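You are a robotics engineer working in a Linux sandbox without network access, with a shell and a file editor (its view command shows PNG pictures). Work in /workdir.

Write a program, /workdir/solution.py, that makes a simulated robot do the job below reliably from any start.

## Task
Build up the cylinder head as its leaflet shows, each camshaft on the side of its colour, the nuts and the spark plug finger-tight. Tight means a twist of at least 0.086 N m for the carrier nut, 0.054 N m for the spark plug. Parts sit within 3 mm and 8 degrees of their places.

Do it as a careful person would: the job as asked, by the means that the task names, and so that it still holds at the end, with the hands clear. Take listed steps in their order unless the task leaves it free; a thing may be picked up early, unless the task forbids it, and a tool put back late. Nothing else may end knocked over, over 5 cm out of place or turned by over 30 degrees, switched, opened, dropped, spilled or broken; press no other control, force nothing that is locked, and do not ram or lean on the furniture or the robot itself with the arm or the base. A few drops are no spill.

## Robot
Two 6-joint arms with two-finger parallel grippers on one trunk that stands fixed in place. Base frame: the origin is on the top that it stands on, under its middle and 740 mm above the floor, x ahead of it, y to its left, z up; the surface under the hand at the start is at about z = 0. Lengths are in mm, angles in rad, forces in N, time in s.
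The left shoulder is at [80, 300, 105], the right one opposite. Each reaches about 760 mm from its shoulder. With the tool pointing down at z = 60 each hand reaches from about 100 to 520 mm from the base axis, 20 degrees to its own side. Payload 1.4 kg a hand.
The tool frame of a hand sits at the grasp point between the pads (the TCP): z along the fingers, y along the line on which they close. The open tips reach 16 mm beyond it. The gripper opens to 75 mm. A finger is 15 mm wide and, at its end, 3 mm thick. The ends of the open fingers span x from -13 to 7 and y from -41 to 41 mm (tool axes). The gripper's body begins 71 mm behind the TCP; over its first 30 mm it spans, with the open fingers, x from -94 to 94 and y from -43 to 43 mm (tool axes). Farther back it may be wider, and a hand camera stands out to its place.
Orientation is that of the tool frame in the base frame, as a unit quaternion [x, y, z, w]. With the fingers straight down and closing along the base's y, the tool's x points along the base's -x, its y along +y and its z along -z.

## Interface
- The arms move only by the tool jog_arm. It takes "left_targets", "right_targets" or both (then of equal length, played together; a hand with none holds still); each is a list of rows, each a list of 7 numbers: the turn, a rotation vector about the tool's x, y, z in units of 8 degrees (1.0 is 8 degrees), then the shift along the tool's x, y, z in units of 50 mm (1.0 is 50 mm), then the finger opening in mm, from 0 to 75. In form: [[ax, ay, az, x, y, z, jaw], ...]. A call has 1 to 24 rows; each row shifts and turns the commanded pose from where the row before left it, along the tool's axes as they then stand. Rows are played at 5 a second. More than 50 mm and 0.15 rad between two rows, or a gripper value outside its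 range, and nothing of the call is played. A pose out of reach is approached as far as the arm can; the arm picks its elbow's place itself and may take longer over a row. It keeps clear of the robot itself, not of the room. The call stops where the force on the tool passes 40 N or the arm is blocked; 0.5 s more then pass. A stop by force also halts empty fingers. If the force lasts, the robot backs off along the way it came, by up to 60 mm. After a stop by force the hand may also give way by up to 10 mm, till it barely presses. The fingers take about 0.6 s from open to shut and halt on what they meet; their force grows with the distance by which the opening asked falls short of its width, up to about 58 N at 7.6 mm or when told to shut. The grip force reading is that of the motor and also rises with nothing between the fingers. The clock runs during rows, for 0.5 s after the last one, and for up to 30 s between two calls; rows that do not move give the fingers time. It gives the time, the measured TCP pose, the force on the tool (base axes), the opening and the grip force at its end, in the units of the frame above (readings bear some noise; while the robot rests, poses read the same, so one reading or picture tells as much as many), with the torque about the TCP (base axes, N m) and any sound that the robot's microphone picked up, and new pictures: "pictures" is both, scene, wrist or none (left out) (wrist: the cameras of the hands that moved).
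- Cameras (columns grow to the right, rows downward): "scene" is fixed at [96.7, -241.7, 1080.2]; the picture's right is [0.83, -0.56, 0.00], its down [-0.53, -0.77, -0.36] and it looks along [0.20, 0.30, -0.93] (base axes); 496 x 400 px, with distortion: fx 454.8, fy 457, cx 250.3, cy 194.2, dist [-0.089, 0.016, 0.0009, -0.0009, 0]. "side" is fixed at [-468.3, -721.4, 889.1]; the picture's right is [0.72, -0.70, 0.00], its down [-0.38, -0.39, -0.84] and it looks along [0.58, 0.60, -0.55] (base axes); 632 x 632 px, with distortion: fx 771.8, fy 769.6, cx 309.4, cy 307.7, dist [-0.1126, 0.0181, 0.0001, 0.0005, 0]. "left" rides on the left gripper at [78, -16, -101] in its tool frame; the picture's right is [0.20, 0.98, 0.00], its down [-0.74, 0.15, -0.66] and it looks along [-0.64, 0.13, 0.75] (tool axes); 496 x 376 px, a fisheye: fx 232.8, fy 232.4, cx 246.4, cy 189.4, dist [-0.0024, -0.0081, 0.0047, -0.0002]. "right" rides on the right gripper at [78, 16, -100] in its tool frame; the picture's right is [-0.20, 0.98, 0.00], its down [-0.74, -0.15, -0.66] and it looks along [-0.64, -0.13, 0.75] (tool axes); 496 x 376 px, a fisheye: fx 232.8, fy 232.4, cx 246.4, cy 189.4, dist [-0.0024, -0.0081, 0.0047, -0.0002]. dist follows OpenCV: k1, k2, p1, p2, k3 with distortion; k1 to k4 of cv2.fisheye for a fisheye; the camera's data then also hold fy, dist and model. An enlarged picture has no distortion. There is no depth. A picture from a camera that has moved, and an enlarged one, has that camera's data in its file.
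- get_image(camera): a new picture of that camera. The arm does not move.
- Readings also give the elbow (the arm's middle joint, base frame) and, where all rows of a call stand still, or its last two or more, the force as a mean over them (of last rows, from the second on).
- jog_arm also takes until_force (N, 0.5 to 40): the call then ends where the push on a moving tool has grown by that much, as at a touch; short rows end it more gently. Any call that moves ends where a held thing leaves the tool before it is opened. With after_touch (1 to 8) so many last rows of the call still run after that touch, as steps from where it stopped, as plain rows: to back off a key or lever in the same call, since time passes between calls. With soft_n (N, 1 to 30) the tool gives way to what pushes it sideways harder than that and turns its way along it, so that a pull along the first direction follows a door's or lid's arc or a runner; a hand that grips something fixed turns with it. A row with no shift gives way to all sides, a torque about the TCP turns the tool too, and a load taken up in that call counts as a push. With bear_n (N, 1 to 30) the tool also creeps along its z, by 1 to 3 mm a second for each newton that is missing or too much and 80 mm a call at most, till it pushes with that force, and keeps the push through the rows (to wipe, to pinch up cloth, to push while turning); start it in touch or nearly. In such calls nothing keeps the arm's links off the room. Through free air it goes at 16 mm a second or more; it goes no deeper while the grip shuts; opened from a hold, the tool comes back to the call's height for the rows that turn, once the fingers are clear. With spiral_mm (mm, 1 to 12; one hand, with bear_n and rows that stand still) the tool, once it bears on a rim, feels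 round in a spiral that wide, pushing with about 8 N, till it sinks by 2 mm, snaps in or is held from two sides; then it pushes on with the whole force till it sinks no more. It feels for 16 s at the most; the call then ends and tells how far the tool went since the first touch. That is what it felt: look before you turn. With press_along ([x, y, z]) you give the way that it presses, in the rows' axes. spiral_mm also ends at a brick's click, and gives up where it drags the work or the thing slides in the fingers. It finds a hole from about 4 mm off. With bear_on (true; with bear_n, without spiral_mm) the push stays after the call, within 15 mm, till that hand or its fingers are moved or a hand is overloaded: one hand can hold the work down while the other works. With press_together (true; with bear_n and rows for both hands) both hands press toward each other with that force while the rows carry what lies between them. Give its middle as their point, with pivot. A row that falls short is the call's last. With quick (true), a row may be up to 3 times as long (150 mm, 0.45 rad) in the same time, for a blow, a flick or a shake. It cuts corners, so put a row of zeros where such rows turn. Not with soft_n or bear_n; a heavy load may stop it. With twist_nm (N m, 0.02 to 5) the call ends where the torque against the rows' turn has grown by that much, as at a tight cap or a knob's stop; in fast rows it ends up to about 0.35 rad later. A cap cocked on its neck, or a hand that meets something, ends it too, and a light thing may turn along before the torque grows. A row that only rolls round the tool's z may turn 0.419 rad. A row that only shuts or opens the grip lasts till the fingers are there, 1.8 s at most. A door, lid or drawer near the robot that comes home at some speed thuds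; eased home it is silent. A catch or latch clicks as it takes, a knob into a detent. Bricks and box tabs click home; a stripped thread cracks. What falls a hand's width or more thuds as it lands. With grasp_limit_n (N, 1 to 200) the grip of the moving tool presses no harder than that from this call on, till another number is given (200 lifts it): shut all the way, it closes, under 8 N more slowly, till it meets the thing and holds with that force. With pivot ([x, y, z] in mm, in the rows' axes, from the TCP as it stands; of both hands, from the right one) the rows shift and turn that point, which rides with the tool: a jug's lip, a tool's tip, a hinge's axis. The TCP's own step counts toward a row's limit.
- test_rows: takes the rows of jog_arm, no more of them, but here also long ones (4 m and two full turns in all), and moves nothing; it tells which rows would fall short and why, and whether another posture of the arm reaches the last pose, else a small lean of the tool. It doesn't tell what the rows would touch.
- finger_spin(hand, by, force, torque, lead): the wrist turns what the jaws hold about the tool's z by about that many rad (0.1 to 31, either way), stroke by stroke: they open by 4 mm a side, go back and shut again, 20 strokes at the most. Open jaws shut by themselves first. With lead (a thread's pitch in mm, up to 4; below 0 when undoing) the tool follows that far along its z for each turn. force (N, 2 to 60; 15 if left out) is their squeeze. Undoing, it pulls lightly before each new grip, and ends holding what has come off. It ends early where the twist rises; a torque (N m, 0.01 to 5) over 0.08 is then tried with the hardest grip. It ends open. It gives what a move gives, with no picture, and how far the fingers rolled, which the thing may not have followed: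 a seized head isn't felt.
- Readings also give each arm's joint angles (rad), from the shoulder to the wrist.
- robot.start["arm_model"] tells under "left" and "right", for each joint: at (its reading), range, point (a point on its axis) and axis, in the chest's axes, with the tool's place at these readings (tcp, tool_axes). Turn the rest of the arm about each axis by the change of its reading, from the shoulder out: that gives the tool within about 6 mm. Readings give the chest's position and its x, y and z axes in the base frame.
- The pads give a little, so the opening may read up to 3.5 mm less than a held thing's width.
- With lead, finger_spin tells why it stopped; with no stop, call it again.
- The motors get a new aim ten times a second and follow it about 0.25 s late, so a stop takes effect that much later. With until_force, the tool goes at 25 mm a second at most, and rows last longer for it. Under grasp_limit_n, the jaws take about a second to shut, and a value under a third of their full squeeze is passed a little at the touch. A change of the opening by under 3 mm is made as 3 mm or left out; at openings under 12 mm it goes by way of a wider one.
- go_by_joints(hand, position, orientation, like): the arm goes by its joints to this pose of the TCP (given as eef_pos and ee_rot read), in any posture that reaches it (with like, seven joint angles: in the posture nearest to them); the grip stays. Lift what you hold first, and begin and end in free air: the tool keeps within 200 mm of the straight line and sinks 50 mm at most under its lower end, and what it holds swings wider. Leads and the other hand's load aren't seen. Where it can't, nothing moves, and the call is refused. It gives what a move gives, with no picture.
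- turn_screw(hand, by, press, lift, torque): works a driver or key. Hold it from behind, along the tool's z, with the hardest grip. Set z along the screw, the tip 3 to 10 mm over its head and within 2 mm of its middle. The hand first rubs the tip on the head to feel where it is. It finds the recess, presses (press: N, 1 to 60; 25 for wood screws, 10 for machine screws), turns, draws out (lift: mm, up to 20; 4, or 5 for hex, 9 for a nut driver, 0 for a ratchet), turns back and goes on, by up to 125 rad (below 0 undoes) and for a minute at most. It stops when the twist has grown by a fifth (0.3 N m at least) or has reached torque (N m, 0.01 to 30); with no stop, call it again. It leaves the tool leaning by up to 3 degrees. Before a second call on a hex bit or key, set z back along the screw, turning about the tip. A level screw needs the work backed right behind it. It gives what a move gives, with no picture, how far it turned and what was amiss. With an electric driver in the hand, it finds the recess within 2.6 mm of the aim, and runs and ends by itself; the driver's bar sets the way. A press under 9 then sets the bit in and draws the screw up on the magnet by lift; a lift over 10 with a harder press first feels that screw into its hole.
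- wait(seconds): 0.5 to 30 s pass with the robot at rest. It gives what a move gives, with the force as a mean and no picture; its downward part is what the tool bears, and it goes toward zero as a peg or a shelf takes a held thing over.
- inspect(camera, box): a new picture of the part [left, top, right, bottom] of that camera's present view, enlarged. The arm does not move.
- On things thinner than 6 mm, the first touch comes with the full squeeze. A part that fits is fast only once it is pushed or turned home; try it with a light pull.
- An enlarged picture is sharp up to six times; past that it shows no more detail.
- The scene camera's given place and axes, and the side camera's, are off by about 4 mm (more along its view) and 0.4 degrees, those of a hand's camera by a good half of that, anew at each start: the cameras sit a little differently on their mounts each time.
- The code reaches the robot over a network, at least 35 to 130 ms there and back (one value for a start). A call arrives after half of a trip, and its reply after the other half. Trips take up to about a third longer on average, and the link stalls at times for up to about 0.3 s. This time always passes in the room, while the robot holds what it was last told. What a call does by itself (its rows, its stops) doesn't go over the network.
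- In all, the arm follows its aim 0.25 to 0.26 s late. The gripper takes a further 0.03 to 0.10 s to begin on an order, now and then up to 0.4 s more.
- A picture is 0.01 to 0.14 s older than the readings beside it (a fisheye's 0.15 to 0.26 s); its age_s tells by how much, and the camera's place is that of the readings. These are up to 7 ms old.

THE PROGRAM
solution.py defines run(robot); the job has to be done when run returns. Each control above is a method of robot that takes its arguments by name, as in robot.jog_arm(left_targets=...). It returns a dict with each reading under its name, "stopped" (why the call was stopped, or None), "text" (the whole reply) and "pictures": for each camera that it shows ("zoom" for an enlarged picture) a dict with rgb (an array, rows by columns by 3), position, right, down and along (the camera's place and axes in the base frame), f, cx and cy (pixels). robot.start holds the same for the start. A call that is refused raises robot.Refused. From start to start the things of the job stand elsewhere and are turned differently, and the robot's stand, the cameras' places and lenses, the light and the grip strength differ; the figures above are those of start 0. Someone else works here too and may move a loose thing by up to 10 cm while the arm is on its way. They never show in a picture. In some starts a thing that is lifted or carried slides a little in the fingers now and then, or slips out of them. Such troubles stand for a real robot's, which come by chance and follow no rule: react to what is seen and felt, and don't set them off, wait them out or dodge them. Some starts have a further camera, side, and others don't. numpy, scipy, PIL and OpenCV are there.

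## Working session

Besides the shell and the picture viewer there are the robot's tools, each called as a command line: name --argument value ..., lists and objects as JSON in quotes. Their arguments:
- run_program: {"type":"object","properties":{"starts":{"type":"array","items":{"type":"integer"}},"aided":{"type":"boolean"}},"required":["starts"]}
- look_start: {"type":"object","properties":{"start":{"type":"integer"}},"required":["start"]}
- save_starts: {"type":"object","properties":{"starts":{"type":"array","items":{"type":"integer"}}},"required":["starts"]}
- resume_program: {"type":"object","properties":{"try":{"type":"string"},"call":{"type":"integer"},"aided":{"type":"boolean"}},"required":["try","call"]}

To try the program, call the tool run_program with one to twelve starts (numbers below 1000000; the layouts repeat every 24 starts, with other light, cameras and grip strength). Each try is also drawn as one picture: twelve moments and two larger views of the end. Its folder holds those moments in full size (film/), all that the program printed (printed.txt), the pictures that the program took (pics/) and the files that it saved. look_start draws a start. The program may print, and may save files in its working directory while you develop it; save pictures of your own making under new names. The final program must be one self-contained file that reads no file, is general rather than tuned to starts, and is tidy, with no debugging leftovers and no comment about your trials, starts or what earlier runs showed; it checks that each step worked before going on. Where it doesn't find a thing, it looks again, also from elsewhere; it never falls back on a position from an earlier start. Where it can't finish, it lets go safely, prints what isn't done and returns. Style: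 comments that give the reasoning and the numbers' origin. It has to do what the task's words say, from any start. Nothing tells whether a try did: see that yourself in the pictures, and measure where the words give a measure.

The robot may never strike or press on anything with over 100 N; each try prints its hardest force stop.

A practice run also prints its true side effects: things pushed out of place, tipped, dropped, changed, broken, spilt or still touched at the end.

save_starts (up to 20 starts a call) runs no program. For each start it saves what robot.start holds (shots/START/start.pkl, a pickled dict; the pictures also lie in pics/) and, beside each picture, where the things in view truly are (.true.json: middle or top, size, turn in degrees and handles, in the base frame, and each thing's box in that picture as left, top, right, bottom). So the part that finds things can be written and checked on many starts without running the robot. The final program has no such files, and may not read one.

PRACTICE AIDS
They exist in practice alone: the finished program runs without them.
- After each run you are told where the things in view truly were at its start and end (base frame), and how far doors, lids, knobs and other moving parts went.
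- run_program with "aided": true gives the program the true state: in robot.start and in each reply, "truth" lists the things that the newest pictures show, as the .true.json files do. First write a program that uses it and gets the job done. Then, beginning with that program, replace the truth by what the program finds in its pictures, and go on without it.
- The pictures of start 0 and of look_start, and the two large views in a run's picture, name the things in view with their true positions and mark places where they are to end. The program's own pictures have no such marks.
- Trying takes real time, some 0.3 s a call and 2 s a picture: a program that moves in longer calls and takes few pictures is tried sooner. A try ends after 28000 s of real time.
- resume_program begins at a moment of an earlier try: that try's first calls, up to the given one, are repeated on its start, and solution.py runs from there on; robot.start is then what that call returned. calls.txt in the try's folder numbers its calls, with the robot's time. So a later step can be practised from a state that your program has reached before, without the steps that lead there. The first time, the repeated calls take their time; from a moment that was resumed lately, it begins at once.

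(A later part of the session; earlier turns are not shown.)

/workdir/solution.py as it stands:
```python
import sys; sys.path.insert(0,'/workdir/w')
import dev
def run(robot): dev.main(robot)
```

```bash
cd /workdir; cat src/30_view.py src/45_space.py src/50_calibrate.py
```

```text
# ---------------------------------------------------------------------------
# Pictures, and fitting shapes to their edges.
# ---------------------------------------------------------------------------
def camera_pose(picture):
    axes = np.array([picture["right"], picture["down"], picture["along"]], float).T
    u, _, vt = np.linalg.svd(axes)
    return pose(u @ vt, picture["position"])


class View:
    """An enlarged picture (a pinhole view) and the best known pose of its camera."""
    DIRECTIONS = 12

    def __init__(self, picture, camera, screens=()):
        self.rgb = np.asarray(picture["rgb"])
        self.f = float(picture["f"])
        self.centre = np.array([picture["cx"], picture["cy"]], float)
        self.size = np.array(self.rgb.shape[1::-1])
        self.camera = camera
        self.screens = list(screens)          # (shape, pose) of what may stand in the way
        # The root evens out the contrast of edges in shadow and in light.
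        tone = cv2.GaussianBlur(np.sqrt(self.rgb.astype(np.float32) * 255), (0, 0), 0.7)
        self.gx = cv2.Scharr(tone, cv2.CV_32F, 1, 0, scale=1 / 32)
        self.gy = cv2.Scharr(tone, cv2.CV_32F, 0, 1, scale=1 / 32)
        self._maps = {}

    def masked(self, shrink, wanted):
        """A smaller view without screens, which has edges only where the table is wanted and not hidden."""
        size = self.size // shrink
        cx, cy = (self.centre + 0.5) / shrink - 0.5
        rgb = cv2.resize(self.rgb[:shrink * size[1], :shrink * size[0]], size, interpolation=cv2.INTER_AREA)
        view = View({"rgb": rgb, "f": self.f / shrink, "cx": cx, "cy": cy}, self.camera)
        pixels = np.stack(np.meshgrid(*[(np.arange(64) + 0.5) * n / 64 for n in size]), axis=-1)
        points = view.on_plane(pixels.reshape(-1, 2), PLATE_TOP + 4)
        shown = (self.unhidden(points) & wanted(points)).reshape(64, 64).astype(np.uint8)
        view.mask = cv2.resize(cv2.dilate(shown, np.ones((3, 3))), size, interpolation=cv2.INTER_NEAREST)
        view.gx, view.gy = view.gx * view.mask[..., None], view.gy * view.mask[..., None]
        return view

    def project(self, points):
        local = apply(inv(self.camera), points)
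        return self.centre + self.f * local[..., :2] / np.maximum(local[..., 2:], 1e-3)

    def inside(self, pixels, margin=2):
        return ((pixels >= margin) & (pixels <= self.size - 1 - margin)).all(axis=-1)

    def ray(self, pixels):
        xy = (np.asarray(pixels, float) - self.centre) / self.f
        return unit(np.concatenate([xy, np.ones_like(xy[..., :1])], axis=-1)) @ self.camera[:3, :3].T

    def on_plane(self, pixels, z):
        eye, ray = self.camera[:3, 3], self.ray(pixels)
        return eye + ray * (z - eye[2]) / np.minimum(ray[..., 2:], -1e-3)

    def scale(self, point):
        """Pixels to the millimetre at a point, or at several."""
        return self.f / np.maximum(apply(inv(self.camera), point)[..., 2], 1e-3)

    def colours(self, points, measure):
        """A measure of the colour at each of some points; 0 outside the picture."""
        pixels = self.project(np.reshape(points, (1, -1, 3))).astype(np.float32)
        return measure(cv2.remap(self.rgb, pixels, None, cv2.INTER_LINEAR)[0])

    def unhidden(self, points):
        return unhidden(self.screens, self.camera[:3, 3], points)

    def outline(self, shape, T):
        """A shape's visible edge samples: own points, pixels, and normals in the picture."""
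        points, tangents = shape.edges(apply(inv(T), self.camera[:3, 3]))
        world = apply(T, points)
        pixels = self.project(world)
        along = unit(self.project(world + 0.1 * tangents @ T[:3, :3].T) - pixels)
        keep = self.inside(pixels)
        keep[keep] = self.unhidden(world[keep])
        return points[keep], pixels[keep], along[keep, ::-1] * (1, -1)

    def _slopes(self, pixels):
        flat = pixels.reshape(len(pixels), -1, 2).astype(np.float32)
        return [cv2.remap(g, flat, None, cv2.INTER_LINEAR).reshape(*pixels.shape[:-1], 3)
                for g in (self.gx, self.gy)]

    def nearest_edges(self, pixels, normals, reach):
        """For each sample the offset of the best edge along its normal, and its strength (0..1)."""
        steps = np.arange(-reach - 0.5, reach + 0.75, 0.5)
        tangents = normals[:, ::-1] * (-1, 1)
        grid = (pixels[:, None, None] + steps[:, None, None] * normals[:, None, None]
                + np.array([-1.5, 0, 1.5])[:, None] * tangents[:, None, None])
        gx, gy = (g.mean(axis=2) for g in self._slopes(grid))
        across = norm(gx * normals[:, None, :1] + gy * normals[:, None, 1:])
        along = norm(gx * tangents[:, None, :1] + gy * tangents[:, None, 1:])
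        before, at, after = across[:, :-2], across[:, 1:-1], across[:, 2:]
        # An edge counts by how far its slope across outweighs twice its slope along;
        # the grain of the pictures reaches about 2.
        clear = np.maximum(at - 2 * along[:, 1:-1] - 1.5, 0)
        strength = np.where((at >= before) & (at > after), clear / (clear + 4), 0)
        best = np.argmax(strength * np.exp(-0.5 * (steps[1:-1] / (0.7 * reach)) ** 2), axis=1)
        i = np.arange(len(best)), best
        bend = np.minimum(before[i] - 2 * at[i] + after[i], -1e-6)
        return steps[1:-1][best] + np.clip(0.25 * (before[i] - after[i]) / bend, -0.5, 0.5), strength[i]

    def support(self, shape, T, within=0.3):
        """The share of a shape's visible samples with an edge within so many mm, and their count."""
        _, pixels, normals = self.outline(shape, T)
        if len(pixels) < 8:
            return 0.0, len(pixels)
        reach = max(1.0, round(2 * within * self.scale(T[:3, 3])) / 2)
        _, strength = self.nearest_edges(pixels, normals, reach)
        return float(np.minimum(strength / 0.4, 1).mean()), len(pixels)

    def edge_maps(self, spread):
        """For each direction, how much better an edge of it is near a pixel than is usual there."""
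        if spread not in self._maps:
            maps = []
            xx, xy, yy = ((a * b).sum(axis=2) for a, b in
                          ((self.gx, self.gx), (self.gx, self.gy), (self.gy, self.gy)))
            disc = cv2.getStructuringElement(cv2.MORPH_ELLIPSE, (2 * spread + 1,) * 2)
            for k in range(self.DIRECTIONS):
                c, s = math.cos(k * np.pi / self.DIRECTIONS), math.sin(k * np.pi / self.DIRECTIONS)
                across = np.maximum(c * c * xx + 2 * c * s * xy + s * s * yy, 0)
                clear = np.maximum(np.sqrt(across) - 2 * np.sqrt(np.maximum(xx + yy - across, 0)) - 1.5, 0)
                near = cv2.GaussianBlur(cv2.dilate(clear / (clear + 4), disc), (0, 0), 0.5 + spread / 2)
                maps.append(near - 0.7 * cv2.blur(near, (12 * spread + 9,) * 2))
            self._maps[spread] = np.array(maps)
        return self._maps[spread]

    def slide(self, shape, T, reach, spread):
        """How well the outline fits at each shift of up to reach pixels: an array, rows down."""
        _, pixels, normals = self.outline(shape, T)
        score = np.zeros((2 * reach + 1,) * 2, np.float32)
        maps = self.edge_maps(spread)
        kinds = np.round(np.arctan2(normals[:, 1], normals[:, 0]) * self.DIRECTIONS / np.pi).astype(int)
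        for (x, y), kind in zip(np.round(pixels).astype(int), kinds % self.DIRECTIONS):
            x0, y0 = max(x - reach, 0), max(y - reach, 0)
            part = maps[kind, y0:y + reach + 1, x0:x + reach + 1]
            x0, y0 = x0 - x + reach, y0 - y + reach
            score[y0:y0 + part.shape[0], x0:x0 + part.shape[1]] += part
        return score / max(len(pixels), 8)


def peaks(score, count, apart):
    """The best local maxima of a score map as (value, (x, y) from the map's middle)."""
    tops = np.argwhere(score >= cv2.dilate(score, np.ones((2 * apart + 1,) * 2, np.uint8)))
    values = score[tuple(tops.T)]
    return [(float(values[i]), tops[i, ::-1] - np.array(score.shape[::-1]) // 2)
            for i in np.argsort(-values)[:count]]


def doubt(T, spread, frame=None):
    """Covariance of a pose in its own axes, from three shifts and three turns in another frame's."""
    if frame is None:
        frame = pose(None, T[:3, 3])
    rel = inv(T) @ frame
    carry = np.zeros((6, 6))
    carry[:3, :3] = carry[3:, 3:] = rel[:3, :3]
    carry[:3, 3:] = np.cross(rel[:3, 3], rel[:3, :3].T).T
    return carry @ np.diag(np.square(spread)) @ carry.T


def fit(views, shape, T, covariance, reaches, start=None):
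    """Move a shape onto the edges in some views.

    T is where it is expected and covariance how far off that may be; reaches are the distances
    in mm over which edges are sought, round by round. Gives the pose and its information matrix
    from the pictures alone.
    """
    prior = np.linalg.inv(covariance)
    now = T if start is None else start
    information = np.zeros((6, 6))
    for reach in reaches:
        slopes, misses, weights, widths = [], [], [], []
        for view in views:
            points, pixels, normals = view.outline(shape, now)
            if len(points) < 6:
                continue
            in_pixels = max(1.5, round(2 * reach * view.scale(now[:3, 3])) / 2)
            miss, strength = view.nearest_edges(pixels, normals, in_pixels)
            to_camera = inv(view.camera) @ now
            local = apply(to_camera, points)
            pull = np.c_[normals, -(normals * local[:, :2]).sum(axis=1) / local[:, 2]]
            pull = (pull * view.f / local[:, 2:]) @ to_camera[:3, :3]
            slopes.append(np.c_[pull, np.cross(points, pull)])
            misses.append(miss)
            weights.append(strength)
            widths.append(np.full(len(miss), max(0.5, in_pixels / 4)))
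        if not slopes:
            break
        slopes, misses, weights, widths = map(np.concatenate, (slopes, misses, weights, widths))
        off, step = to_step(inv(T) @ now), np.zeros(6)
        for slack in (4, 2, 1, 1, 1):
            w = weights / (1 + ((misses - slopes @ step) / (slack * widths)) ** 2) ** 2 / (2 * widths) ** 2
            information = slopes.T @ (slopes * w[:, None])
            step = np.linalg.solve(information + prior, slopes.T @ (w * misses) - prior @ off)
        now = now @ from_step(step)
    return now, information


def search(view, shape, guesses, reach, covariance, anchor=(0, 0, 0), level=True, keep=4, fine=True):
    """Find a shape within reach (mm) of one of some poses: (support, pose, information), best first.

    The outline is slid over the picture and the best few places are fitted. With level the
    shape slides at its height, else square to the line of sight. anchor is its middle.
    """
    found, eye = [], view.camera[:3, 3]
    for T in guesses:
        middle = apply(T, anchor)
        scale = view.scale(middle)
        spread = int(np.clip(round(0.6 * scale), 1, 4))
        for value, offset in peaks(view.slide(shape, T, int(reach * scale) + 1, spread), keep, 2 * spread + 1):
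            pixel = view.project(middle) + offset
            moved = view.on_plane(pixel, middle[2]) if level else eye + view.ray(pixel) * norm(middle - eye)
            found.append((value, shift(*(moved - middle)) @ T, max(1.0, 2.5 / scale)))
    results = []
    for _, T, wide in sorted(found, key=lambda f: -f[0])[:keep]:
        reaches = wide * np.array([2, 1.5, 1, 0.6, 0.4, 0.3] if fine else [1.5, 1, 0.6])
        T, information = fit([view], shape, T, covariance(T), reaches)
        results.append((view.support(shape, T)[0], T, information))
    return sorted(results, key=lambda r: -r[0])


def raw_pixels(lens, local):
    """Where points in a camera's frame lie in its plain, distorted picture."""
    off_axis, k = norm(local[..., :2])[..., None] + 1e-9, lens["dist"]
    if lens["model"] == "fisheye":
        a = np.arctan2(off_axis, local[..., 2:])
        radius = a * (1 + k[0] * a ** 2 + k[1] * a ** 4 + k[2] * a ** 6 + k[3] * a ** 8)
    else:
        a = np.minimum(off_axis / np.maximum(local[..., 2:], 1e-3), 1.2)
        radius = a * (1 + k[0] * a ** 2 + k[1] * a ** 4)
    return local[..., :2] / off_axis * radius * (lens["f"], lens["fy"]) + (lens["cx"], lens["cy"])


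def enlarge(robot, name, camera, point, radius):
    """An enlarged picture of a ball round a point, or None if little of it is in view."""
    lens = robot.start["pictures"][name]
    local = apply(inv(camera), point)
    across = turn_onto(EZ, unit(local))[:3, :2]
    rim = raw_pixels(lens, local + polygon(radius, 16) @ across.T)
    size = lens["rgb"].shape[1::-1]
    low, high = np.clip(rim.min(axis=0), 0, size), np.clip(rim.max(axis=0) + 1, 0, size)
    if local[2] <= 0 or (high - low < np.maximum(0.4 * np.ptp(rim, axis=0), 12)).any():
        return None
    return robot.inspect(camera=name, box=[int(v) for v in (*low, *high)])["pictures"]["zoom"]


def in_sight(robot, name, camera, points, margin):
    """Which points lie in a camera's plain picture, by a margin of pixels."""
    lens = robot.start["pictures"][name]
    local = apply(inv(camera), points)
    pixels, size = raw_pixels(lens, local), np.array(lens["rgb"].shape[1::-1])
    return (local[:, 2] > 0) & ((pixels > margin) & (pixels < size - margin)).all(axis=1)


# ---------------------------------------------------------------------------
# Keeping clear of things, and ways through the free space.
# ---------------------------------------------------------------------------
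class Thing:
    """A shape at a pose."""

    def __init__(self, shape, T):
        self.shape, self.pose = shape, T


class Space:
    """What a hand has to keep clear of: things as clouds of points, big plain ones as solids."""
    ENOUGH = 20.0                                 # clearances are not worked out beyond this

    def __init__(self, things, blocks):
        self.cloud = np.vstack([apply(t.pose, t.shape.skin) for t in things])
        self.blocks = blocks

    def near(self, point, radius=330.0):
        part = Space.__new__(Space)
        part.cloud, part.blocks = self.cloud[norm(self.cloud - point) < radius], self.blocks
        return part

    def clearance(self, solids, T):
        """The least distance from solids, given in the frame T, to anything but the table."""
        corners = np.vstack([solid.corners for solid in solids])
        world = apply(T, corners)
        least = min([self.ENOUGH] + [block.distance(world).min() for block in self.blocks])
        points = self.cloud[self.cloud[:, 2] > world[:, 2].min() - least]
        points = apply(inv(T), points)
        points = points[((points > corners.min(axis=0) - least) & (points < corners.max(axis=0) + least)).all(axis=1)]
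        for solid in solids:
            close = points[((points > solid.low - least) & (points < solid.high + least)).all(axis=1)]
            if len(close):
                least = min(least, solid.distance(close).min())
        return least


def hand_solids(arm, gap):
    return hand_shape(round(gap)).solids + [camera_solid(arm.name)]


def lowest(solids, T):
    return min(apply(T, solid.corners)[:, 2].min() for solid in solids)


def moving_solids(arm):
    """The hand and what it holds, in the tool frame."""
    solids = hand_solids(arm, max(arm.gap, arm.jaw))
    if arm.part:
        solids = solids + [Solid(apply(arm.hold, arm.part.shape.corners))]
    return solids


def leant(arm, T, most=70 * DEG, margin=JOINT_MARGIN):
    """Joints for a pose, the tool leaning outward about its tips as far as the reach demands; None past most."""
    tips = apply(T, TIPS)
    frame = shift(*tips) @ rot_z(arm.azimuth(tips))
    for lean in np.arange(0, most + 1e-6, 2.5 * DEG):
        q = arm.joints_for(frame @ rot_y(-lean) @ inv(frame) @ T, margin)
        if q is not None:
            return q
    return None


def raised(arm, T, rise, back=0.0, spare=0.0, empty=True):
    """A pose raised and drawn back, or None. After the first 10 mm the tool may lean by 0.6 degrees a millimetre.

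    Empty fingers rise in the plane of their pads, so as not to rub what lies between them.
    """
    up = unit(EZ - empty * T[2, 1] * T[:3, 1])
    q = leant(arm, shift(*up * rise) @ T @ shift(z=-back), 0.6 * DEG * max(rise + back - 10, 0) + spare,
              JOINT_MARGIN + 0.02 * (rise > 14))
    return None if q is None else arm.pose_at(q)


def lifted(arm, T, rise, reaches=(0, np.inf)):
    """Joints for a pose raised by so much, and on the way drawn in or out to between two reaches."""
    azimuth, reach = arm.azimuth(T[:3, 3]), arm.reach(T[:3, 3])
    reach += np.clip(np.clip(reach, *reaches) - reach, -1.5 * rise, 1.5 * rise)
    # Close to its foot the arm cannot fold up far enough, so the hand has to move out a little.
    for out in [reach, *np.arange(reach + 10, min(reach + rise, 230), 10)]:
        if (q := leant(arm, pose(T[:3, :3], arm.around(azimuth, out, T[2, 3] + rise)))) is not None:
            return q
    return None


def joint_lines(arm, marks, step):
    """Rows through some sets of joints, the first left out, so that the tool goes at most step mm in each."""
    rows = []
    for a, b in zip(marks, marks[1:]):
        poses = [forward(q, arm.base) for q in np.linspace(a, b, 5)]
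        steps = np.array([to_step(inv(A) @ B) for A, B in zip(poses, poses[1:])])
        n = np.ceil(4 * max(norm(steps[:, :3]).max() / step, norm(steps[:, 3:]).max() / (step / 280)) - 1e-3)
        rows += list(np.linspace(a, b, int(n) + 1)[1:])
    return rows


def route(arm, goal, space):
    """Rows of joints to goal: up, across and down, no higher than it takes to pass over everything."""
    solids = moving_solids(arm)

    def room(q):
        T = arm.pose_at(q)
        return min(space.clearance(solids, T), lowest(solids, T))

    def climb(q, height, reaches):
        T = arm.pose_at(q)
        rise = max(height - lowest(solids, T), 0)
        return [q] + [lifted(arm, T, z, reaches) for z in np.linspace(0, rise, math.ceil(rise / 45) + 1)[1:]]

    first, last = room(arm.q) - 1, room(goal) - 1
    # The arm trails a quick move by up to a centimetre; near its ends it goes slowly. Where
    # there is not that much room, it goes more slowly still. Close to the arm's foot the hand
    # had best move out as it rises, or it may meet the shoulder; far out it cannot rise much.
    for pace, reaches, height in itertools.product((1, 0.5, 0.2), ((230, np.inf), (0, np.inf), (230, 380)),
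                                                   (0, 45, 75, 110, 145, 170, 200, 230)):
        up, down = climb(arm.q, height, reaches), climb(goal, height, reaches)[::-1]
        if any(q is None for q in up + down):
            continue
        legs = ((up, min(8 * pace, first), 24), ([up[-1], down[0]], 14 * pace, 36), (down, min(8 * pace, last), 20))
        if all(room(q) >= need for marks, need, _ in legs for q in joint_lines(arm, marks, 16 * max(pace, 0.5))):
            rows = [arm.q]
            for marks, _, step in legs:
                rows += joint_lines(arm, marks, step * max(pace, 0.35))
                if len(rows) > 1 and len(marks) > 1:          # each leg eases out
                    rows.insert(-1, 0.3 * rows[-2] + 0.7 * rows[-1])
            if arm.allowed(rows[1:] or [goal]):
                return rows[1:] or [goal]
    stuck(arm, goal, space)  # DEV
    raise Trouble(f"the {arm.name} arm has no clear way")


# ---------------------------------------------------------------------------
# Calibration. The hand and its camera lie some degrees off the readings, as
# if each joint's zero were off; views of the head tell by how much.
# ---------------------------------------------------------------------------
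OFFSET_SPREAD = np.array([8, 10, 10, 20, 40, 60]) * 1e-3
FOOT_SPREAD = np.array([10, 10, 6])               # takes up the fixed camera's error too
HEAD_MIDDLE = (0, 0, 75)


def find_mount(arm):
    """Place the camera in the tool frame by how it sees its own open fingers."""
    view = arm.look(apply(arm.pose, (0, 0, 2)), 58)
    view.screens = []
    # The camera's place is least sure along its view.
    guesses = [shift(*arm.camera[:3, 2] * depth) @ arm.pose for depth in range(-9, 10, 3)]
    support, T, _ = search(view, hand_shape(round(arm.gap)), guesses, 7,
                           lambda T: doubt(T, [3, 3, 3, 1e-4, 1e-4, 1e-4]), (0, 0, 10), False, 6)[0]
    if support > 0.6:
        arm.mount = inv(T) @ arm.camera
    return support > 0.6


def sight_head(view, tool, head, sightings):
    """The head's support and pose in a view. Each earlier sighting narrows down how far off it may seem."""
    if sightings >= 2:
        return search(view, HEAD, [head], 8, lambda T: doubt(T, [3, 3, 3, 0.015, 0.015, 0.015]), HEAD_MIDDLE, False, 6)[0][:2]
    guesses = [tool @ shift(z=z) @ rot_z(a * DEG) @ inv(tool) @ head for a in range(-9, 10, 3) for z in (-8, 0, 8)]
    best = 0.0, head
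    # At first the fixed camera's error and the wrist's together may come to 50 mm.
    for x, y in [(0, 0), *polygon(36, 7)][:1 if sightings else None]:
        best = max(best, search(view, HEAD, [shift(x, y) @ T for T in guesses], 25,
                                lambda T: doubt(T, [8, 8, 8, 0.05, 0.05, 0.05]), HEAD_MIDDLE, False, 6)[0][:2],
                   key=lambda found: found[0])
        if best[0] > 0.7:
            break
    return best


def solve_offsets(arm, sightings, head):
    """Fit an arm's offsets, and its foot's place, to (link angles, head in the camera's frame) pairs."""
    # A single view is good to about 0.4 mm and 0.1 degree, the joints' play included.
    noise = np.array([0.4, 0.4, 0.4, 0.002, 0.002, 0.002])
    spread = np.r_[OFFSET_SPREAD, FOOT_SPREAD]

    def misses(x):
        return np.concatenate([to_step(inv(forward(links + x[:6], arm.base + x[6:])) @ head
                                       @ inv(arm.mount @ seen)) / noise
                               for links, seen in sightings] + [x / spread])

    x = least_squares(misses, np.r_[arm.offsets, arm.foot - arm.base], x_scale=spread, loss="soft_l1", f_scale=2.0).x
    arm.offsets, arm.foot = x[:6], arm.base + x[6:]
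    log("  resid", np.abs(misses(x)[:-9].reshape(-1, 6)).max(axis=0))  # DEV
```

```bash
cd /workdir; cat src/40_arm.py; cat w/E w/P; cat w/summ.sh w/lg.sh
```

```text
# ---------------------------------------------------------------------------
# The arms. Joints, in this order: base, shoulder, elbow, wrist pitch, wrist
# side, roll. Link lengths and ranges are those of robot.start["arm_model"].
# ---------------------------------------------------------------------------
JOINT_LOW = np.array([-2.58, -1.535, 0.40, -1.535, -1.535, -2.059])
JOINT_HIGH = np.array([2.58, 2.059, 3.054, 1.535, 1.535, 2.059])
SHOULDER_OUT, UPPER_ARM, WRIST_LINK = 20.0, 264.0, 74.0
FOREARM, FOREARM_BEND = math.hypot(60, 245), math.atan2(60, 245)
TCP_FROM_WRIST = np.array([44.0, 0.0, 166.3])
# A joint rests short of its command by its friction: half widths of that dead band (rad).
DEAD_BAND = np.array([12, 24, 21, 22, 22, 16]) * 1e-3
HOLD = 0.5                                        # share of it kept at rest, to keep the gears in mesh
JOINT_MARGIN = 0.05                               # leaves room for the command to lead the joint
STEP_NOISE = 2.0e-3                               # how exactly a joint can be stepped (rad)
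# A link trails its motor by this share of the motor's lag, the base by its gears' play at most.
GIVE = np.array([0.7, 0.04, 0.04, 0.04, 0.15, 0.12])
MOST_GIVE = np.array([4, 10, 10, 10, 20, 20]) * 1e-3
SHOULDER_FLEX = 7.5e-3                            # further sag with the upper arm level (rad)


class Trouble(Exception):
    """A step did not work as planned."""


class Impasse(Exception):
    """The job cannot go on."""


def link_frames(q, base):
    """The frame after each joint, and last the tool's."""
    frames = [shift(*base) @ rot_z(q[0])]
    for step in (shift(SHOULDER_OUT) @ rot_y(q[1]), shift(z=UPPER_ARM) @ rot_y(q[2]),
                 shift(-60, 0, 245) @ rot_y(q[3]), shift(z=WRIST_LINK) @ rot_x(q[4]), rot_z(q[5]),
                 shift(*TCP_FROM_WRIST)):
        frames.append(frames[-1] @ step)
    return frames


def forward(q, base):
    return link_frames(q, base)[-1]


def inverse(T, base):
    """The joints for a tool pose, elbow up, or None where the arm is too short."""
    x, y, z = T[:3, 3] - T[:3, :3] @ TCP_FROM_WRIST - base
    turn = math.atan2(y, x)
    local = rot_z(-turn)[:3, :3] @ T[:3, :3]
    pitch = math.atan2(local[0, 2], local[2, 2]) % (2 * math.pi)
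    out = math.hypot(x, y) - SHOULDER_OUT - WRIST_LINK * math.sin(pitch)
    up = z - WRIST_LINK * math.cos(pitch)
    c = (out * out + up * up - UPPER_ARM ** 2 - FOREARM ** 2) / (2 * UPPER_ARM * FOREARM)
    if abs(c) > 1:
        return None
    bend = math.acos(c)
    shoulder = math.atan2(out, up) - math.atan2(FOREARM * math.sin(bend), UPPER_ARM + FOREARM * c)
    elbow = bend + FOREARM_BEND
    return np.array([turn, shoulder, elbow, pitch - shoulder - elbow,
                     -math.asin(np.clip(local[1, 2], -1, 1)), math.atan2(local[1, 0], local[1, 1])])


def jacobian(q, base, point):
    """Shift of a point of the tool, and the tool's turn, for each joint (base axes)."""
    frames = link_frames(q, base)
    axes = [F[:3, k] for F, k in zip(frames, (2, 1, 1, 1, 0, 2))]
    return np.array([np.r_[np.cross(a, point - F[:3, 3]), a] for F, a in zip(frames, axes)]).T


def as_row(step, jaw):
    return [*(step[3:] / (8 * DEG)).tolist(), *(step[:3] / 50).tolist(), float(jaw)]


def tool_down(point, yaw=0.0, lean=0.0):
    """A tool pose: the fingers point down and lean toward the direction yaw, away from the camera."""
    return shift(*point) @ rot_z(yaw) @ rot_y(np.pi - lean)


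class Arm:
    """One arm: what it was told, what it reads, and where its hand truly is."""

    def __init__(self, robot, name):
        self.robot, self.name = robot, name
        start = robot.start
        self.base = np.r_[start["arm_model"][name]["point"][0][:2], start["chest position"][2]].round()
        self.offsets = np.zeros(6)                # true joint angles less the read ones
        self.foot = self.base                     # where the arm truly stands
        self.bias = np.eye(4)                     # what a picture says is left over, here and now
        self.calibrated = False
        self.centre, self.width = np.zeros(6), DEAD_BAND.copy()     # command less reading, at rest
        self.way = np.zeros(6)                    # the way each joint was last driven
        self.command = None                       # as joints; aim is the same as a pose
        self.read(start)
        self.command, self.aim, self.sure = self.q, forward(self.q, self.base), False
        self.jaw = min(self.gap, 75.0)
        self.mount = inv(forward(self.q, self.base)) @ camera_pose(start["pictures"][name])
        self.part, self.hold = None, None         # what it holds, and that part's pose in the tool frame
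        self.unloaded = None                      # the dead bands as they were before it took that up

    def read(self, reply):
        angles = reply[self.name + "_joint angles"]
        side = -1 if self.name == "left" else 1
        q = np.array([side * angles[0], angles[1], angles[3], angles[4],
                      side * (angles[5] - np.pi / 2), side * angles[6]])
        # The angles are good to 0.6 mrad and the tool's place to 0.2 mm; both are made use of.
        T = forward(q, self.base)
        slopes = jacobian(q, self.base, T[:3, 3])[:3] * 0.6e-3
        q += 0.6e-3 * slopes.T @ np.linalg.solve(slopes @ slopes.T + 0.2 ** 2 * np.eye(3),
                                                 reply[self.name + "_eef_pos"] - T[:3, 3])
        if self.command is not None:
            q -= np.clip(GIVE * (self.command - q), -MOST_GIVE, MOST_GIVE)
        self.q, self.gap, self.reply = q, reply[self.name + "_finger_gap"], reply

    # -- where the hand truly is -------------------------------------------------------------
    @staticmethod
    def sagged(q):
        return q + np.array([0, SHOULDER_FLEX * math.sin(q[1]), 0, 0, 0, 0])

    def pose_at(self, q):
        return self.bias @ forward(self.sagged(q) + self.offsets, self.foot)

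    @property
    def pose(self):
        return self.pose_at(self.q)

    def joints_for(self, T, margin=JOINT_MARGIN):
        """The readings at which the tool truly has this pose, or None if it is out of reach."""
        q = inverse(inv(self.bias) @ T, self.foot)
        if q is None:
            return None
        q = 2 * q - self.sagged(q) - self.offsets
        return q if (q > JOINT_LOW + margin).all() and (q < JOINT_HIGH - margin).all() else None

    def reach(self, point):
        return math.hypot(point[0] - self.base[0], point[1] - self.base[1])

    def around(self, azimuth, reach, z):
        return np.array([self.base[0] + reach * math.cos(azimuth), self.base[1] + reach * math.sin(azimuth), z])

    def azimuth(self, point):
        return math.atan2(point[1] - self.base[1], point[0] - self.base[0])

    # -- commands ----------------------------------------------------------------------------
    def anchor(self):
        """Make the command exactly known again. The hand must be in free air."""
        q = np.clip(self.q + self.centre, JOINT_LOW + 0.02, JOINT_HIGH - 0.02)
        T = forward(q, self.base)
        try:
            reply = self.robot.go_by_joints(hand=self.name, position=T[:3, 3].round(1).tolist(),
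                                            orientation=Rotation.from_matrix(T[:3, :3]).as_quat().tolist(),
                                            like=list(self.reply[self.name + "_joint angles"]))
        except self.robot.Refused:
            return
        self.command, self.aim, self.sure = q, T, not reply["stopped"]
        self.read(reply)

    def rows(self, commands, jaws):
        """The rows for some joint commands, a long one split, and the commanded pose they end at."""
        rows, here, before = [], self.aim, self.command
        for q, jaw in zip(commands, jaws):
            whole = to_step(inv(here) @ forward(q, self.base))
            n = int(max(norm(whole[:3]) / 45, norm(whole[3:]) / 0.14)) + 1
            for k in range(1, n + 1):
                step = to_step(inv(here) @ forward(before + (q - before) * k / n, self.base))
                # The robot rounds each row to 0.1 mm; so must this account, or it would drift.
                step = np.r_[step[:3].round(1), step[3:].round(4)]
                rows.append(as_row(step, jaw))
                here = here @ from_step(step)
            before = q
        return rows, here

    def allowed(self, path):
        """Whether the robot, which keeps clear of itself, would let the arm pass through these joints."""
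        marks = path[::-(len(path) // 24 + 1)][::-1]
        poses = [self.aim] + [forward(q + self.centre, self.base) for q in marks]
        rows = [as_row(to_step(inv(A) @ B), self.jaw) for A, B in zip(poses, poses[1:])]
        return "every row" in self.robot.test_rows(**{self.name + "_targets": rows})["text"]

    def play(self, commands, jaws=None):
        """Play joint commands, a row each."""
        commands = [np.clip(q, JOINT_LOW + 0.004, JOINT_HIGH - 0.004) for q in commands]
        jaws = jaws or [self.jaw] * len(commands)
        rows, self.aim = self.rows(commands, jaws)
        self.command, self.jaw = commands[-1], jaws[-1]
        for k in range(0, len(rows), 24):
            try:
                reply = self.robot.jog_arm(**{self.name + "_targets": rows[k:k + 24]})
            except self.robot.Refused as refusal:
                reply = {**self.reply, "stopped": str(refusal)}
            self.read(reply)
            if reply["stopped"] or "out of reach" in reply["text"]:
                self.lose_count(reply)
                if reply["stopped"] or k + 24 < len(rows):
                    raise Trouble(f"the {self.name} arm was stopped: {reply['stopped'] or 'out of reach'}")

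    def lose_count(self, reply):
        """After a stop or a row that fell short, the command is only known to be near the reading."""
        self.command, self.sure = None, False
        self.read(reply)
        self.command = self.q + (0 if reply["stopped"] else self.centre + HOLD * self.way * self.width)
        self.aim = forward(self.command, self.base)

    def leading(self, path):
        """Commands that lead each joint along a path by its dead band, and the last ways driven."""
        commands, driven, before = [], np.zeros(6), self.q
        for q in path:
            moves = np.abs(q - before) > 7e-4
            driven = np.where(moves, np.sign(q - before), driven)
            before = np.where(moves, q, before)
            commands.append(q + self.centre + np.where(driven, driven, HOLD * self.way) * self.width)
        return commands, driven

    def follow(self, path, learn=0.4, jaw=None):
        """Move through joint angles, a row each, the jaws first.

        In free air the share learn of what each joint falls short by is put down to its dead band.
        """
        before, waiting = self.q, []
        if jaw is not None:
            self.jaw, waiting = jaw, [self.command] * 2
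        commands, driven = self.leading(path)
        self.way = np.where(driven, driven, self.way)
        # Three more rows let the arm arrive; then the lead is eased, or the joints would creep on.
        self.play(waiting + commands + commands[-1:] * 2 + [path[-1] + self.centre + HOLD * self.way * self.width])
        if learn and self.sure:
            moved = np.abs(self.q - before) > 1.5e-3
            # A joint that stuck needs a little more than it was given.
            short = np.where(moved, np.clip(path[-1] - self.q, -0.03, 0.03),
                             driven * np.clip(0.5 * np.abs(path[-1] - self.q), 2.5e-3, 7e-3)) * (driven != 0)
            self.centre += np.where(moved, learn, 0.7) * short
            self.width = np.clip(self.width + 0.4 * (1 - learn) * driven * short, 0.6 * DEAD_BAND, 1.6 * DEAD_BAND)

    def line(self, goal, step=12.0, start=None):
        """Joint readings along a straight line to a true pose, easing out; None if out of reach."""
        start = self.pose if start is None else start
        whole = to_step(inv(start) @ goal)
        n = int(max(norm(whole[:3]) / step, norm(whole[3:]) / (step / 150))) + 1
        shares = [k / n for k in range(1, n)] + ([1 - 0.3 / n] if n > 1 else []) + [1]
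        path = [self.joints_for(start @ from_step(whole * share), 0.02) for share in shares]
        return None if any(q is None for q in path) else path

    def move(self, goal, step=12.0, learn=0.4):
        path = self.line(goal, step)
        if path is None:
            raise Trouble(f"the {self.name} arm cannot reach along a line")
        self.follow(path, learn)

    def heave(self, by):
        """Raise or lower the hand by the shoulder alone.

        The top of the head is level with the shoulder, so there this goes straight up and down,
        however far the joint is off; a move of all joints strays by 2 mm or so.
        """
        angle = by / (self.reach(self.pose[:3, 3]) - SHOULDER_OUT)
        self.follow([self.q - (0, a, 0, 0, 0, 0) for a in np.linspace(0, angle, int(abs(by) / 5) + 2)[1:]], 0)

    def error(self, goal, point):
        """What a point of the tool (tool frame) and the tool's turn lack of a pose, in base axes."""
        now = self.pose
        return np.r_[apply(goal, point) - apply(now, point), to_step(goal @ inv(now))[3:]]

    def correction(self, goal, point, limits):
        """The joint step that best makes up an error.

        Each joint that is moved lands a little off, so only those are moved that are worth it:
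        in the end just the wrist, whose levers are short.
        """
        lack = self.error(goal, point) / limits
        slopes = jacobian(self.q + self.offsets, self.foot, apply(inv(self.bias) @ self.pose, point)) / limits[:, None]
        best = np.inf, None
        for count in range(1, 7):
            for joints in map(list, itertools.combinations(range(6), count)):
                step = np.zeros(6)
                step[joints] = np.linalg.lstsq(slopes[:, joints], lack, rcond=None)[0]
                cost = norm(lack - slopes @ step) ** 2 + ((STEP_NOISE * slopes[:, joints]) ** 2).sum()
                if cost < best[0] and (np.abs(self.q + step - (JOINT_LOW + JOINT_HIGH) / 2)
                                       < (JOINT_HIGH - JOINT_LOW) / 2 - 0.02).all():
                    best = cost, step
        if best[1] is None:
            raise Trouble(f"the {self.name} arm is at a joint's limit")
        return best[1]

    def settle(self, goal, point, sideways, height, tilt=1.0 * DEG, turn=1.5 * DEG, tries=8, clear=False):
        """Bring a point of the tool to where a pose has it. Tells whether that came within the limits."""
        limits = np.array([sideways, sideways, height, tilt, tilt, turn])
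        learnt = self.centre.copy(), self.width.copy()
        for _ in range(tries):
            lack = self.error(goal, point) / limits
            if max(norm(lack[:2]), abs(lack[2]), norm(lack[3:5]), abs(lack[5])) <= 1:
                return True
            self.follow([self.q + self.correction(goal, point, limits)])
        if not clear:         # something may be in the way, and its push is not to be taken for friction
            self.centre, self.width = learnt
        return False

    def grip(self, opening):
        self.play([self.command] * 2, [opening] * 2)

    def load(self, part, hold):
        self.part, self.hold, self.unloaded = part, hold, (self.centre.copy(), self.width.copy())

    def unload(self):
        """The arm no longer bears the part, whose weight it had learnt to make up for."""
        self.part, (self.centre, self.width) = None, self.unloaded

    def release(self, opening):
        """Open the jaws, but first command the middle of every dead band, so that the arm does not spring."""
        self.play([self.q + self.centre] * 4, [self.jaw] * 2 + [opening] * 2)

    # -- the camera --------------------------------------------------------------------------
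    @property
    def camera(self):
        return self.pose @ self.mount

    def look(self, point, radius):
        """An enlarged view of a ball round a point."""
        picture = enlarge(self.robot, self.name, self.camera, point, radius)
        if picture is None:
            raise Trouble(f"the {self.name} hand's camera does not face what it is to look at")
        return View(picture, self.camera, self.screens())

    def limbs(self):
        """The whole arm, as it stands in a fixed camera's way."""
        s = Shape(10.0)
        joints = [F[:3, 3] for F in link_frames(self.q, self.base)]
        for a, b in zip(joints[1:], joints[2:]):
            if norm(b - a) > 1:
                s.prism(shift(*a) @ turn_onto(EZ, unit(b - a)), 42, -30, norm(b - a) + 30)
        return s, np.eye(4)

    def screens(self):
        """The hand, and what it holds."""
        held = [(self.part.shape, self.pose @ self.hold)] if self.part else []
        return [(hand_shape(round(self.gap)), self.pose)] + held
#!/bin/bash
# run an edit script from stdin, then rebuild
cd /workdir/w; { echo "from ed import *"; cat; } > /tmp/e.py; PYTHONPATH=. python /tmp/e.py && ../build.sh && python -c "import dev"
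#!/bin/bash
# run a python snippet from stdin with sol's names, and snap(run,n) to load a job offline
cd /workdir/w; { cat <<'X'
import dev,sys,pickle,os,time,glob,sol
from sol import *
class Rb:
    class Refused(Exception): pass
    def test_rows(s,**k): return {'text':'every row'}
def snap(run,n):
    r=Rb();r.start=pickle.load(open(f'/workdir/runs/{run}/start.pkl','rb'));r.n=0;r.truth=None;dev.R[0]=r
    job=dev.load(f'/workdir/runs/{run}/snap/{n}.pkl',r)[0];dev.J[0]=job;return job
sol.stuck=lambda *a:None
sol.log=lambda *a:None
sol.show=lambda *a:None
X
cat; } > /workdir/w/_p.py; python _p.py "$@"
#!/bin/bash
# brief account of runs: calls at each step, troubles
for d in "$@"; do echo -n "$(basename $d): "; awk '/SURVEY/{$1="";printf "%s; ",substr($0,1,80)} /STEP/{printf "%s@%s ",$3,$1} /TROUBLE|STOPPED|TEXT|REFUSED|cal failed/{n=$1;$1="";$2="";if($0!=p)printf "[%s%s] ",n,substr($0,1,44);else printf "+";p=$0} /deliver \[/{printf "(relay) "} /FINAL|END/{$1="";printf "%s",substr($0,1,90)} END{print ""}' $d/log.txt; done
#!/bin/bash
# lg.sh run from to [exclude regex]
awk -v a=$2 -v b=$3 '$1>=a && $1<=b' /workdir/runs/$1/log.txt | grep -v -E "${4:-loose|resid|  head|SNAP|best|turn }" | sed -E 's/ +/ /g' | cut -c1-${W:-150}
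```

```bash
cd /workdir/w; grep -h STOPPED ../runs/03[5-8]_*/log.txt | cut -d' ' -f2- | sort | uniq -c; grep -h TROUBLE ../runs/038_*/log.txt | cut -d' ' -f2- | sort | uniq -c; cat outs.py | head -30; python outs.py 2>&1 | tail -30; cat ed.py
```

```text
      1 STOPPED stopped in row 12 (left hand): the held thing left the tool; the commanded pose is now the measured one
      1 STOPPED stopped in row 16 (left hand): the held thing left the tool; the commanded pose is now the measured one
      1 STOPPED stopped in row 17 (left hand): the held thing left the tool; the commanded pose is now the measured one
      1 STOPPED stopped in row 4 (left hand): the held thing left the tool; the commanded pose is now the measured one
      1 STOPPED stopped in row 5 (left hand): the held thing left the tool; the commanded pose is now the measured one
      1 STOPPED stopped in row 6 (left hand): the held thing left the tool; the commanded pose is now the measured one
      3 STOPPED stopped in row 7 (left hand): the held thing left the tool; the commanded pose is now the measured one
      1 STOPPED stopped in row 8 (left hand): the held thing left the tool; the commanded pose is now the measured one
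     14 TROUBLE no hand can take the camshaft where it lies
      4 TROUBLE no hand can take the carrier where it lies
     31 TROUBLE the carrier is not where it was
      3 TROUBLE the dowel is not where it was
      3 TROUBLE the fingers landed on something by the carrier
      4 TROUBLE the fingers landed on something by the dowel
      1 TROUBLE the fingers landed on something by the tappet
      2 TROUBLE the head is not made out
      6 TROUBLE the left arm has no clear way
      1 TROUBLE the left arm was stopped: stopped in row 12 (left hand): the held thing left the tool; the commanded pose is now the measured one
      1 TROUBLE the left arm was stopped: stopped in row 16 (left hand): the held thing left the tool; the commanded pose is now the measured one
      1 TROUBLE the left arm was stopped: stopped in row 6 (left hand): the held thing left the tool; the commanded pose is now the measured one
      2 TROUBLE the left arm was stopped: stopped in row 7 (left hand): the held thing left the tool; the commanded pose is now the measured one
      1 TROUBLE the left arm was stopped: stopped in row 8 (left hand): the held thing left the tool; the commanded pose is now the measured one
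      2 TROUBLE the nut did not go in
      3 TROUBLE the nut did not screw home
      3 TROUBLE the nut is not where it was
     30 TROUBLE the right hand's camera does not make out the head
import sys,re,pickle,numpy as np
np.set_printoptions(precision=0,suppress=True)
def recs(d):
    f=open(d+'/rec.pkl','rb')
    while True:
        try: yield pickle.load(f)
        except EOFError: return
for d in sys.argv[1:]:
    t=open(d+'/log.txt').read()
    if 'held thing' not in t: continue
    R=list(recs(d))
    for i,(n,name,k,r) in enumerate(R):
        if r.get('stopped') and 'held thing' in r['stopped']:
            p=[x for x in R[:i] if 'left_eef_pos' in x[3]][-1][3];rows=np.array(k['left_targets']);j=int(re.search(r'row (\d+)',r['stopped'])[1])
            print(d[-11:],n,'from',np.array(p['left_eef_pos']),'to',np.array(r['left_eef_pos']),'F',p['left_grip_force'],'gap',p['left_finger_gap'],r['left_finger_gap'],'mm/row',np.linalg.norm(rows[max(0,j-4):j,3:6],axis=1)*50,[l[:60] for l in r['text'].split('\n') if re.search('sound|thud',l)])
def sub(f,a,b,n=1):
    f='/workdir/src/'+[x for x in __import__('os').listdir('/workdir/src') if x.startswith(f)][0]
    s=open(f).read(); assert s.count(a)>=1,(f,a); assert n==0 or s.count(a)==1,('many',f,a); open(f,'w').write(s.replace(a,b))
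def between(f,a,b,new):
    f='/workdir/src/'+[x for x in __import__('os').listdir('/workdir/src') if x.startswith(f)][0]
    s=open(f).read(); assert s.count(a)==1,(a,s.count(a)); i=s.index(a); j=s.index(b,i+1) if b else len(s); open(f,'w').write(s[:i]+new+s[j:])
def stub(args=''): open('/workdir/solution.py','w').write("import sys; sys.path.insert(0,'/workdir/w')\nimport dev\ndef run(robot): dev.main(robot,%s)\n"%args)
```

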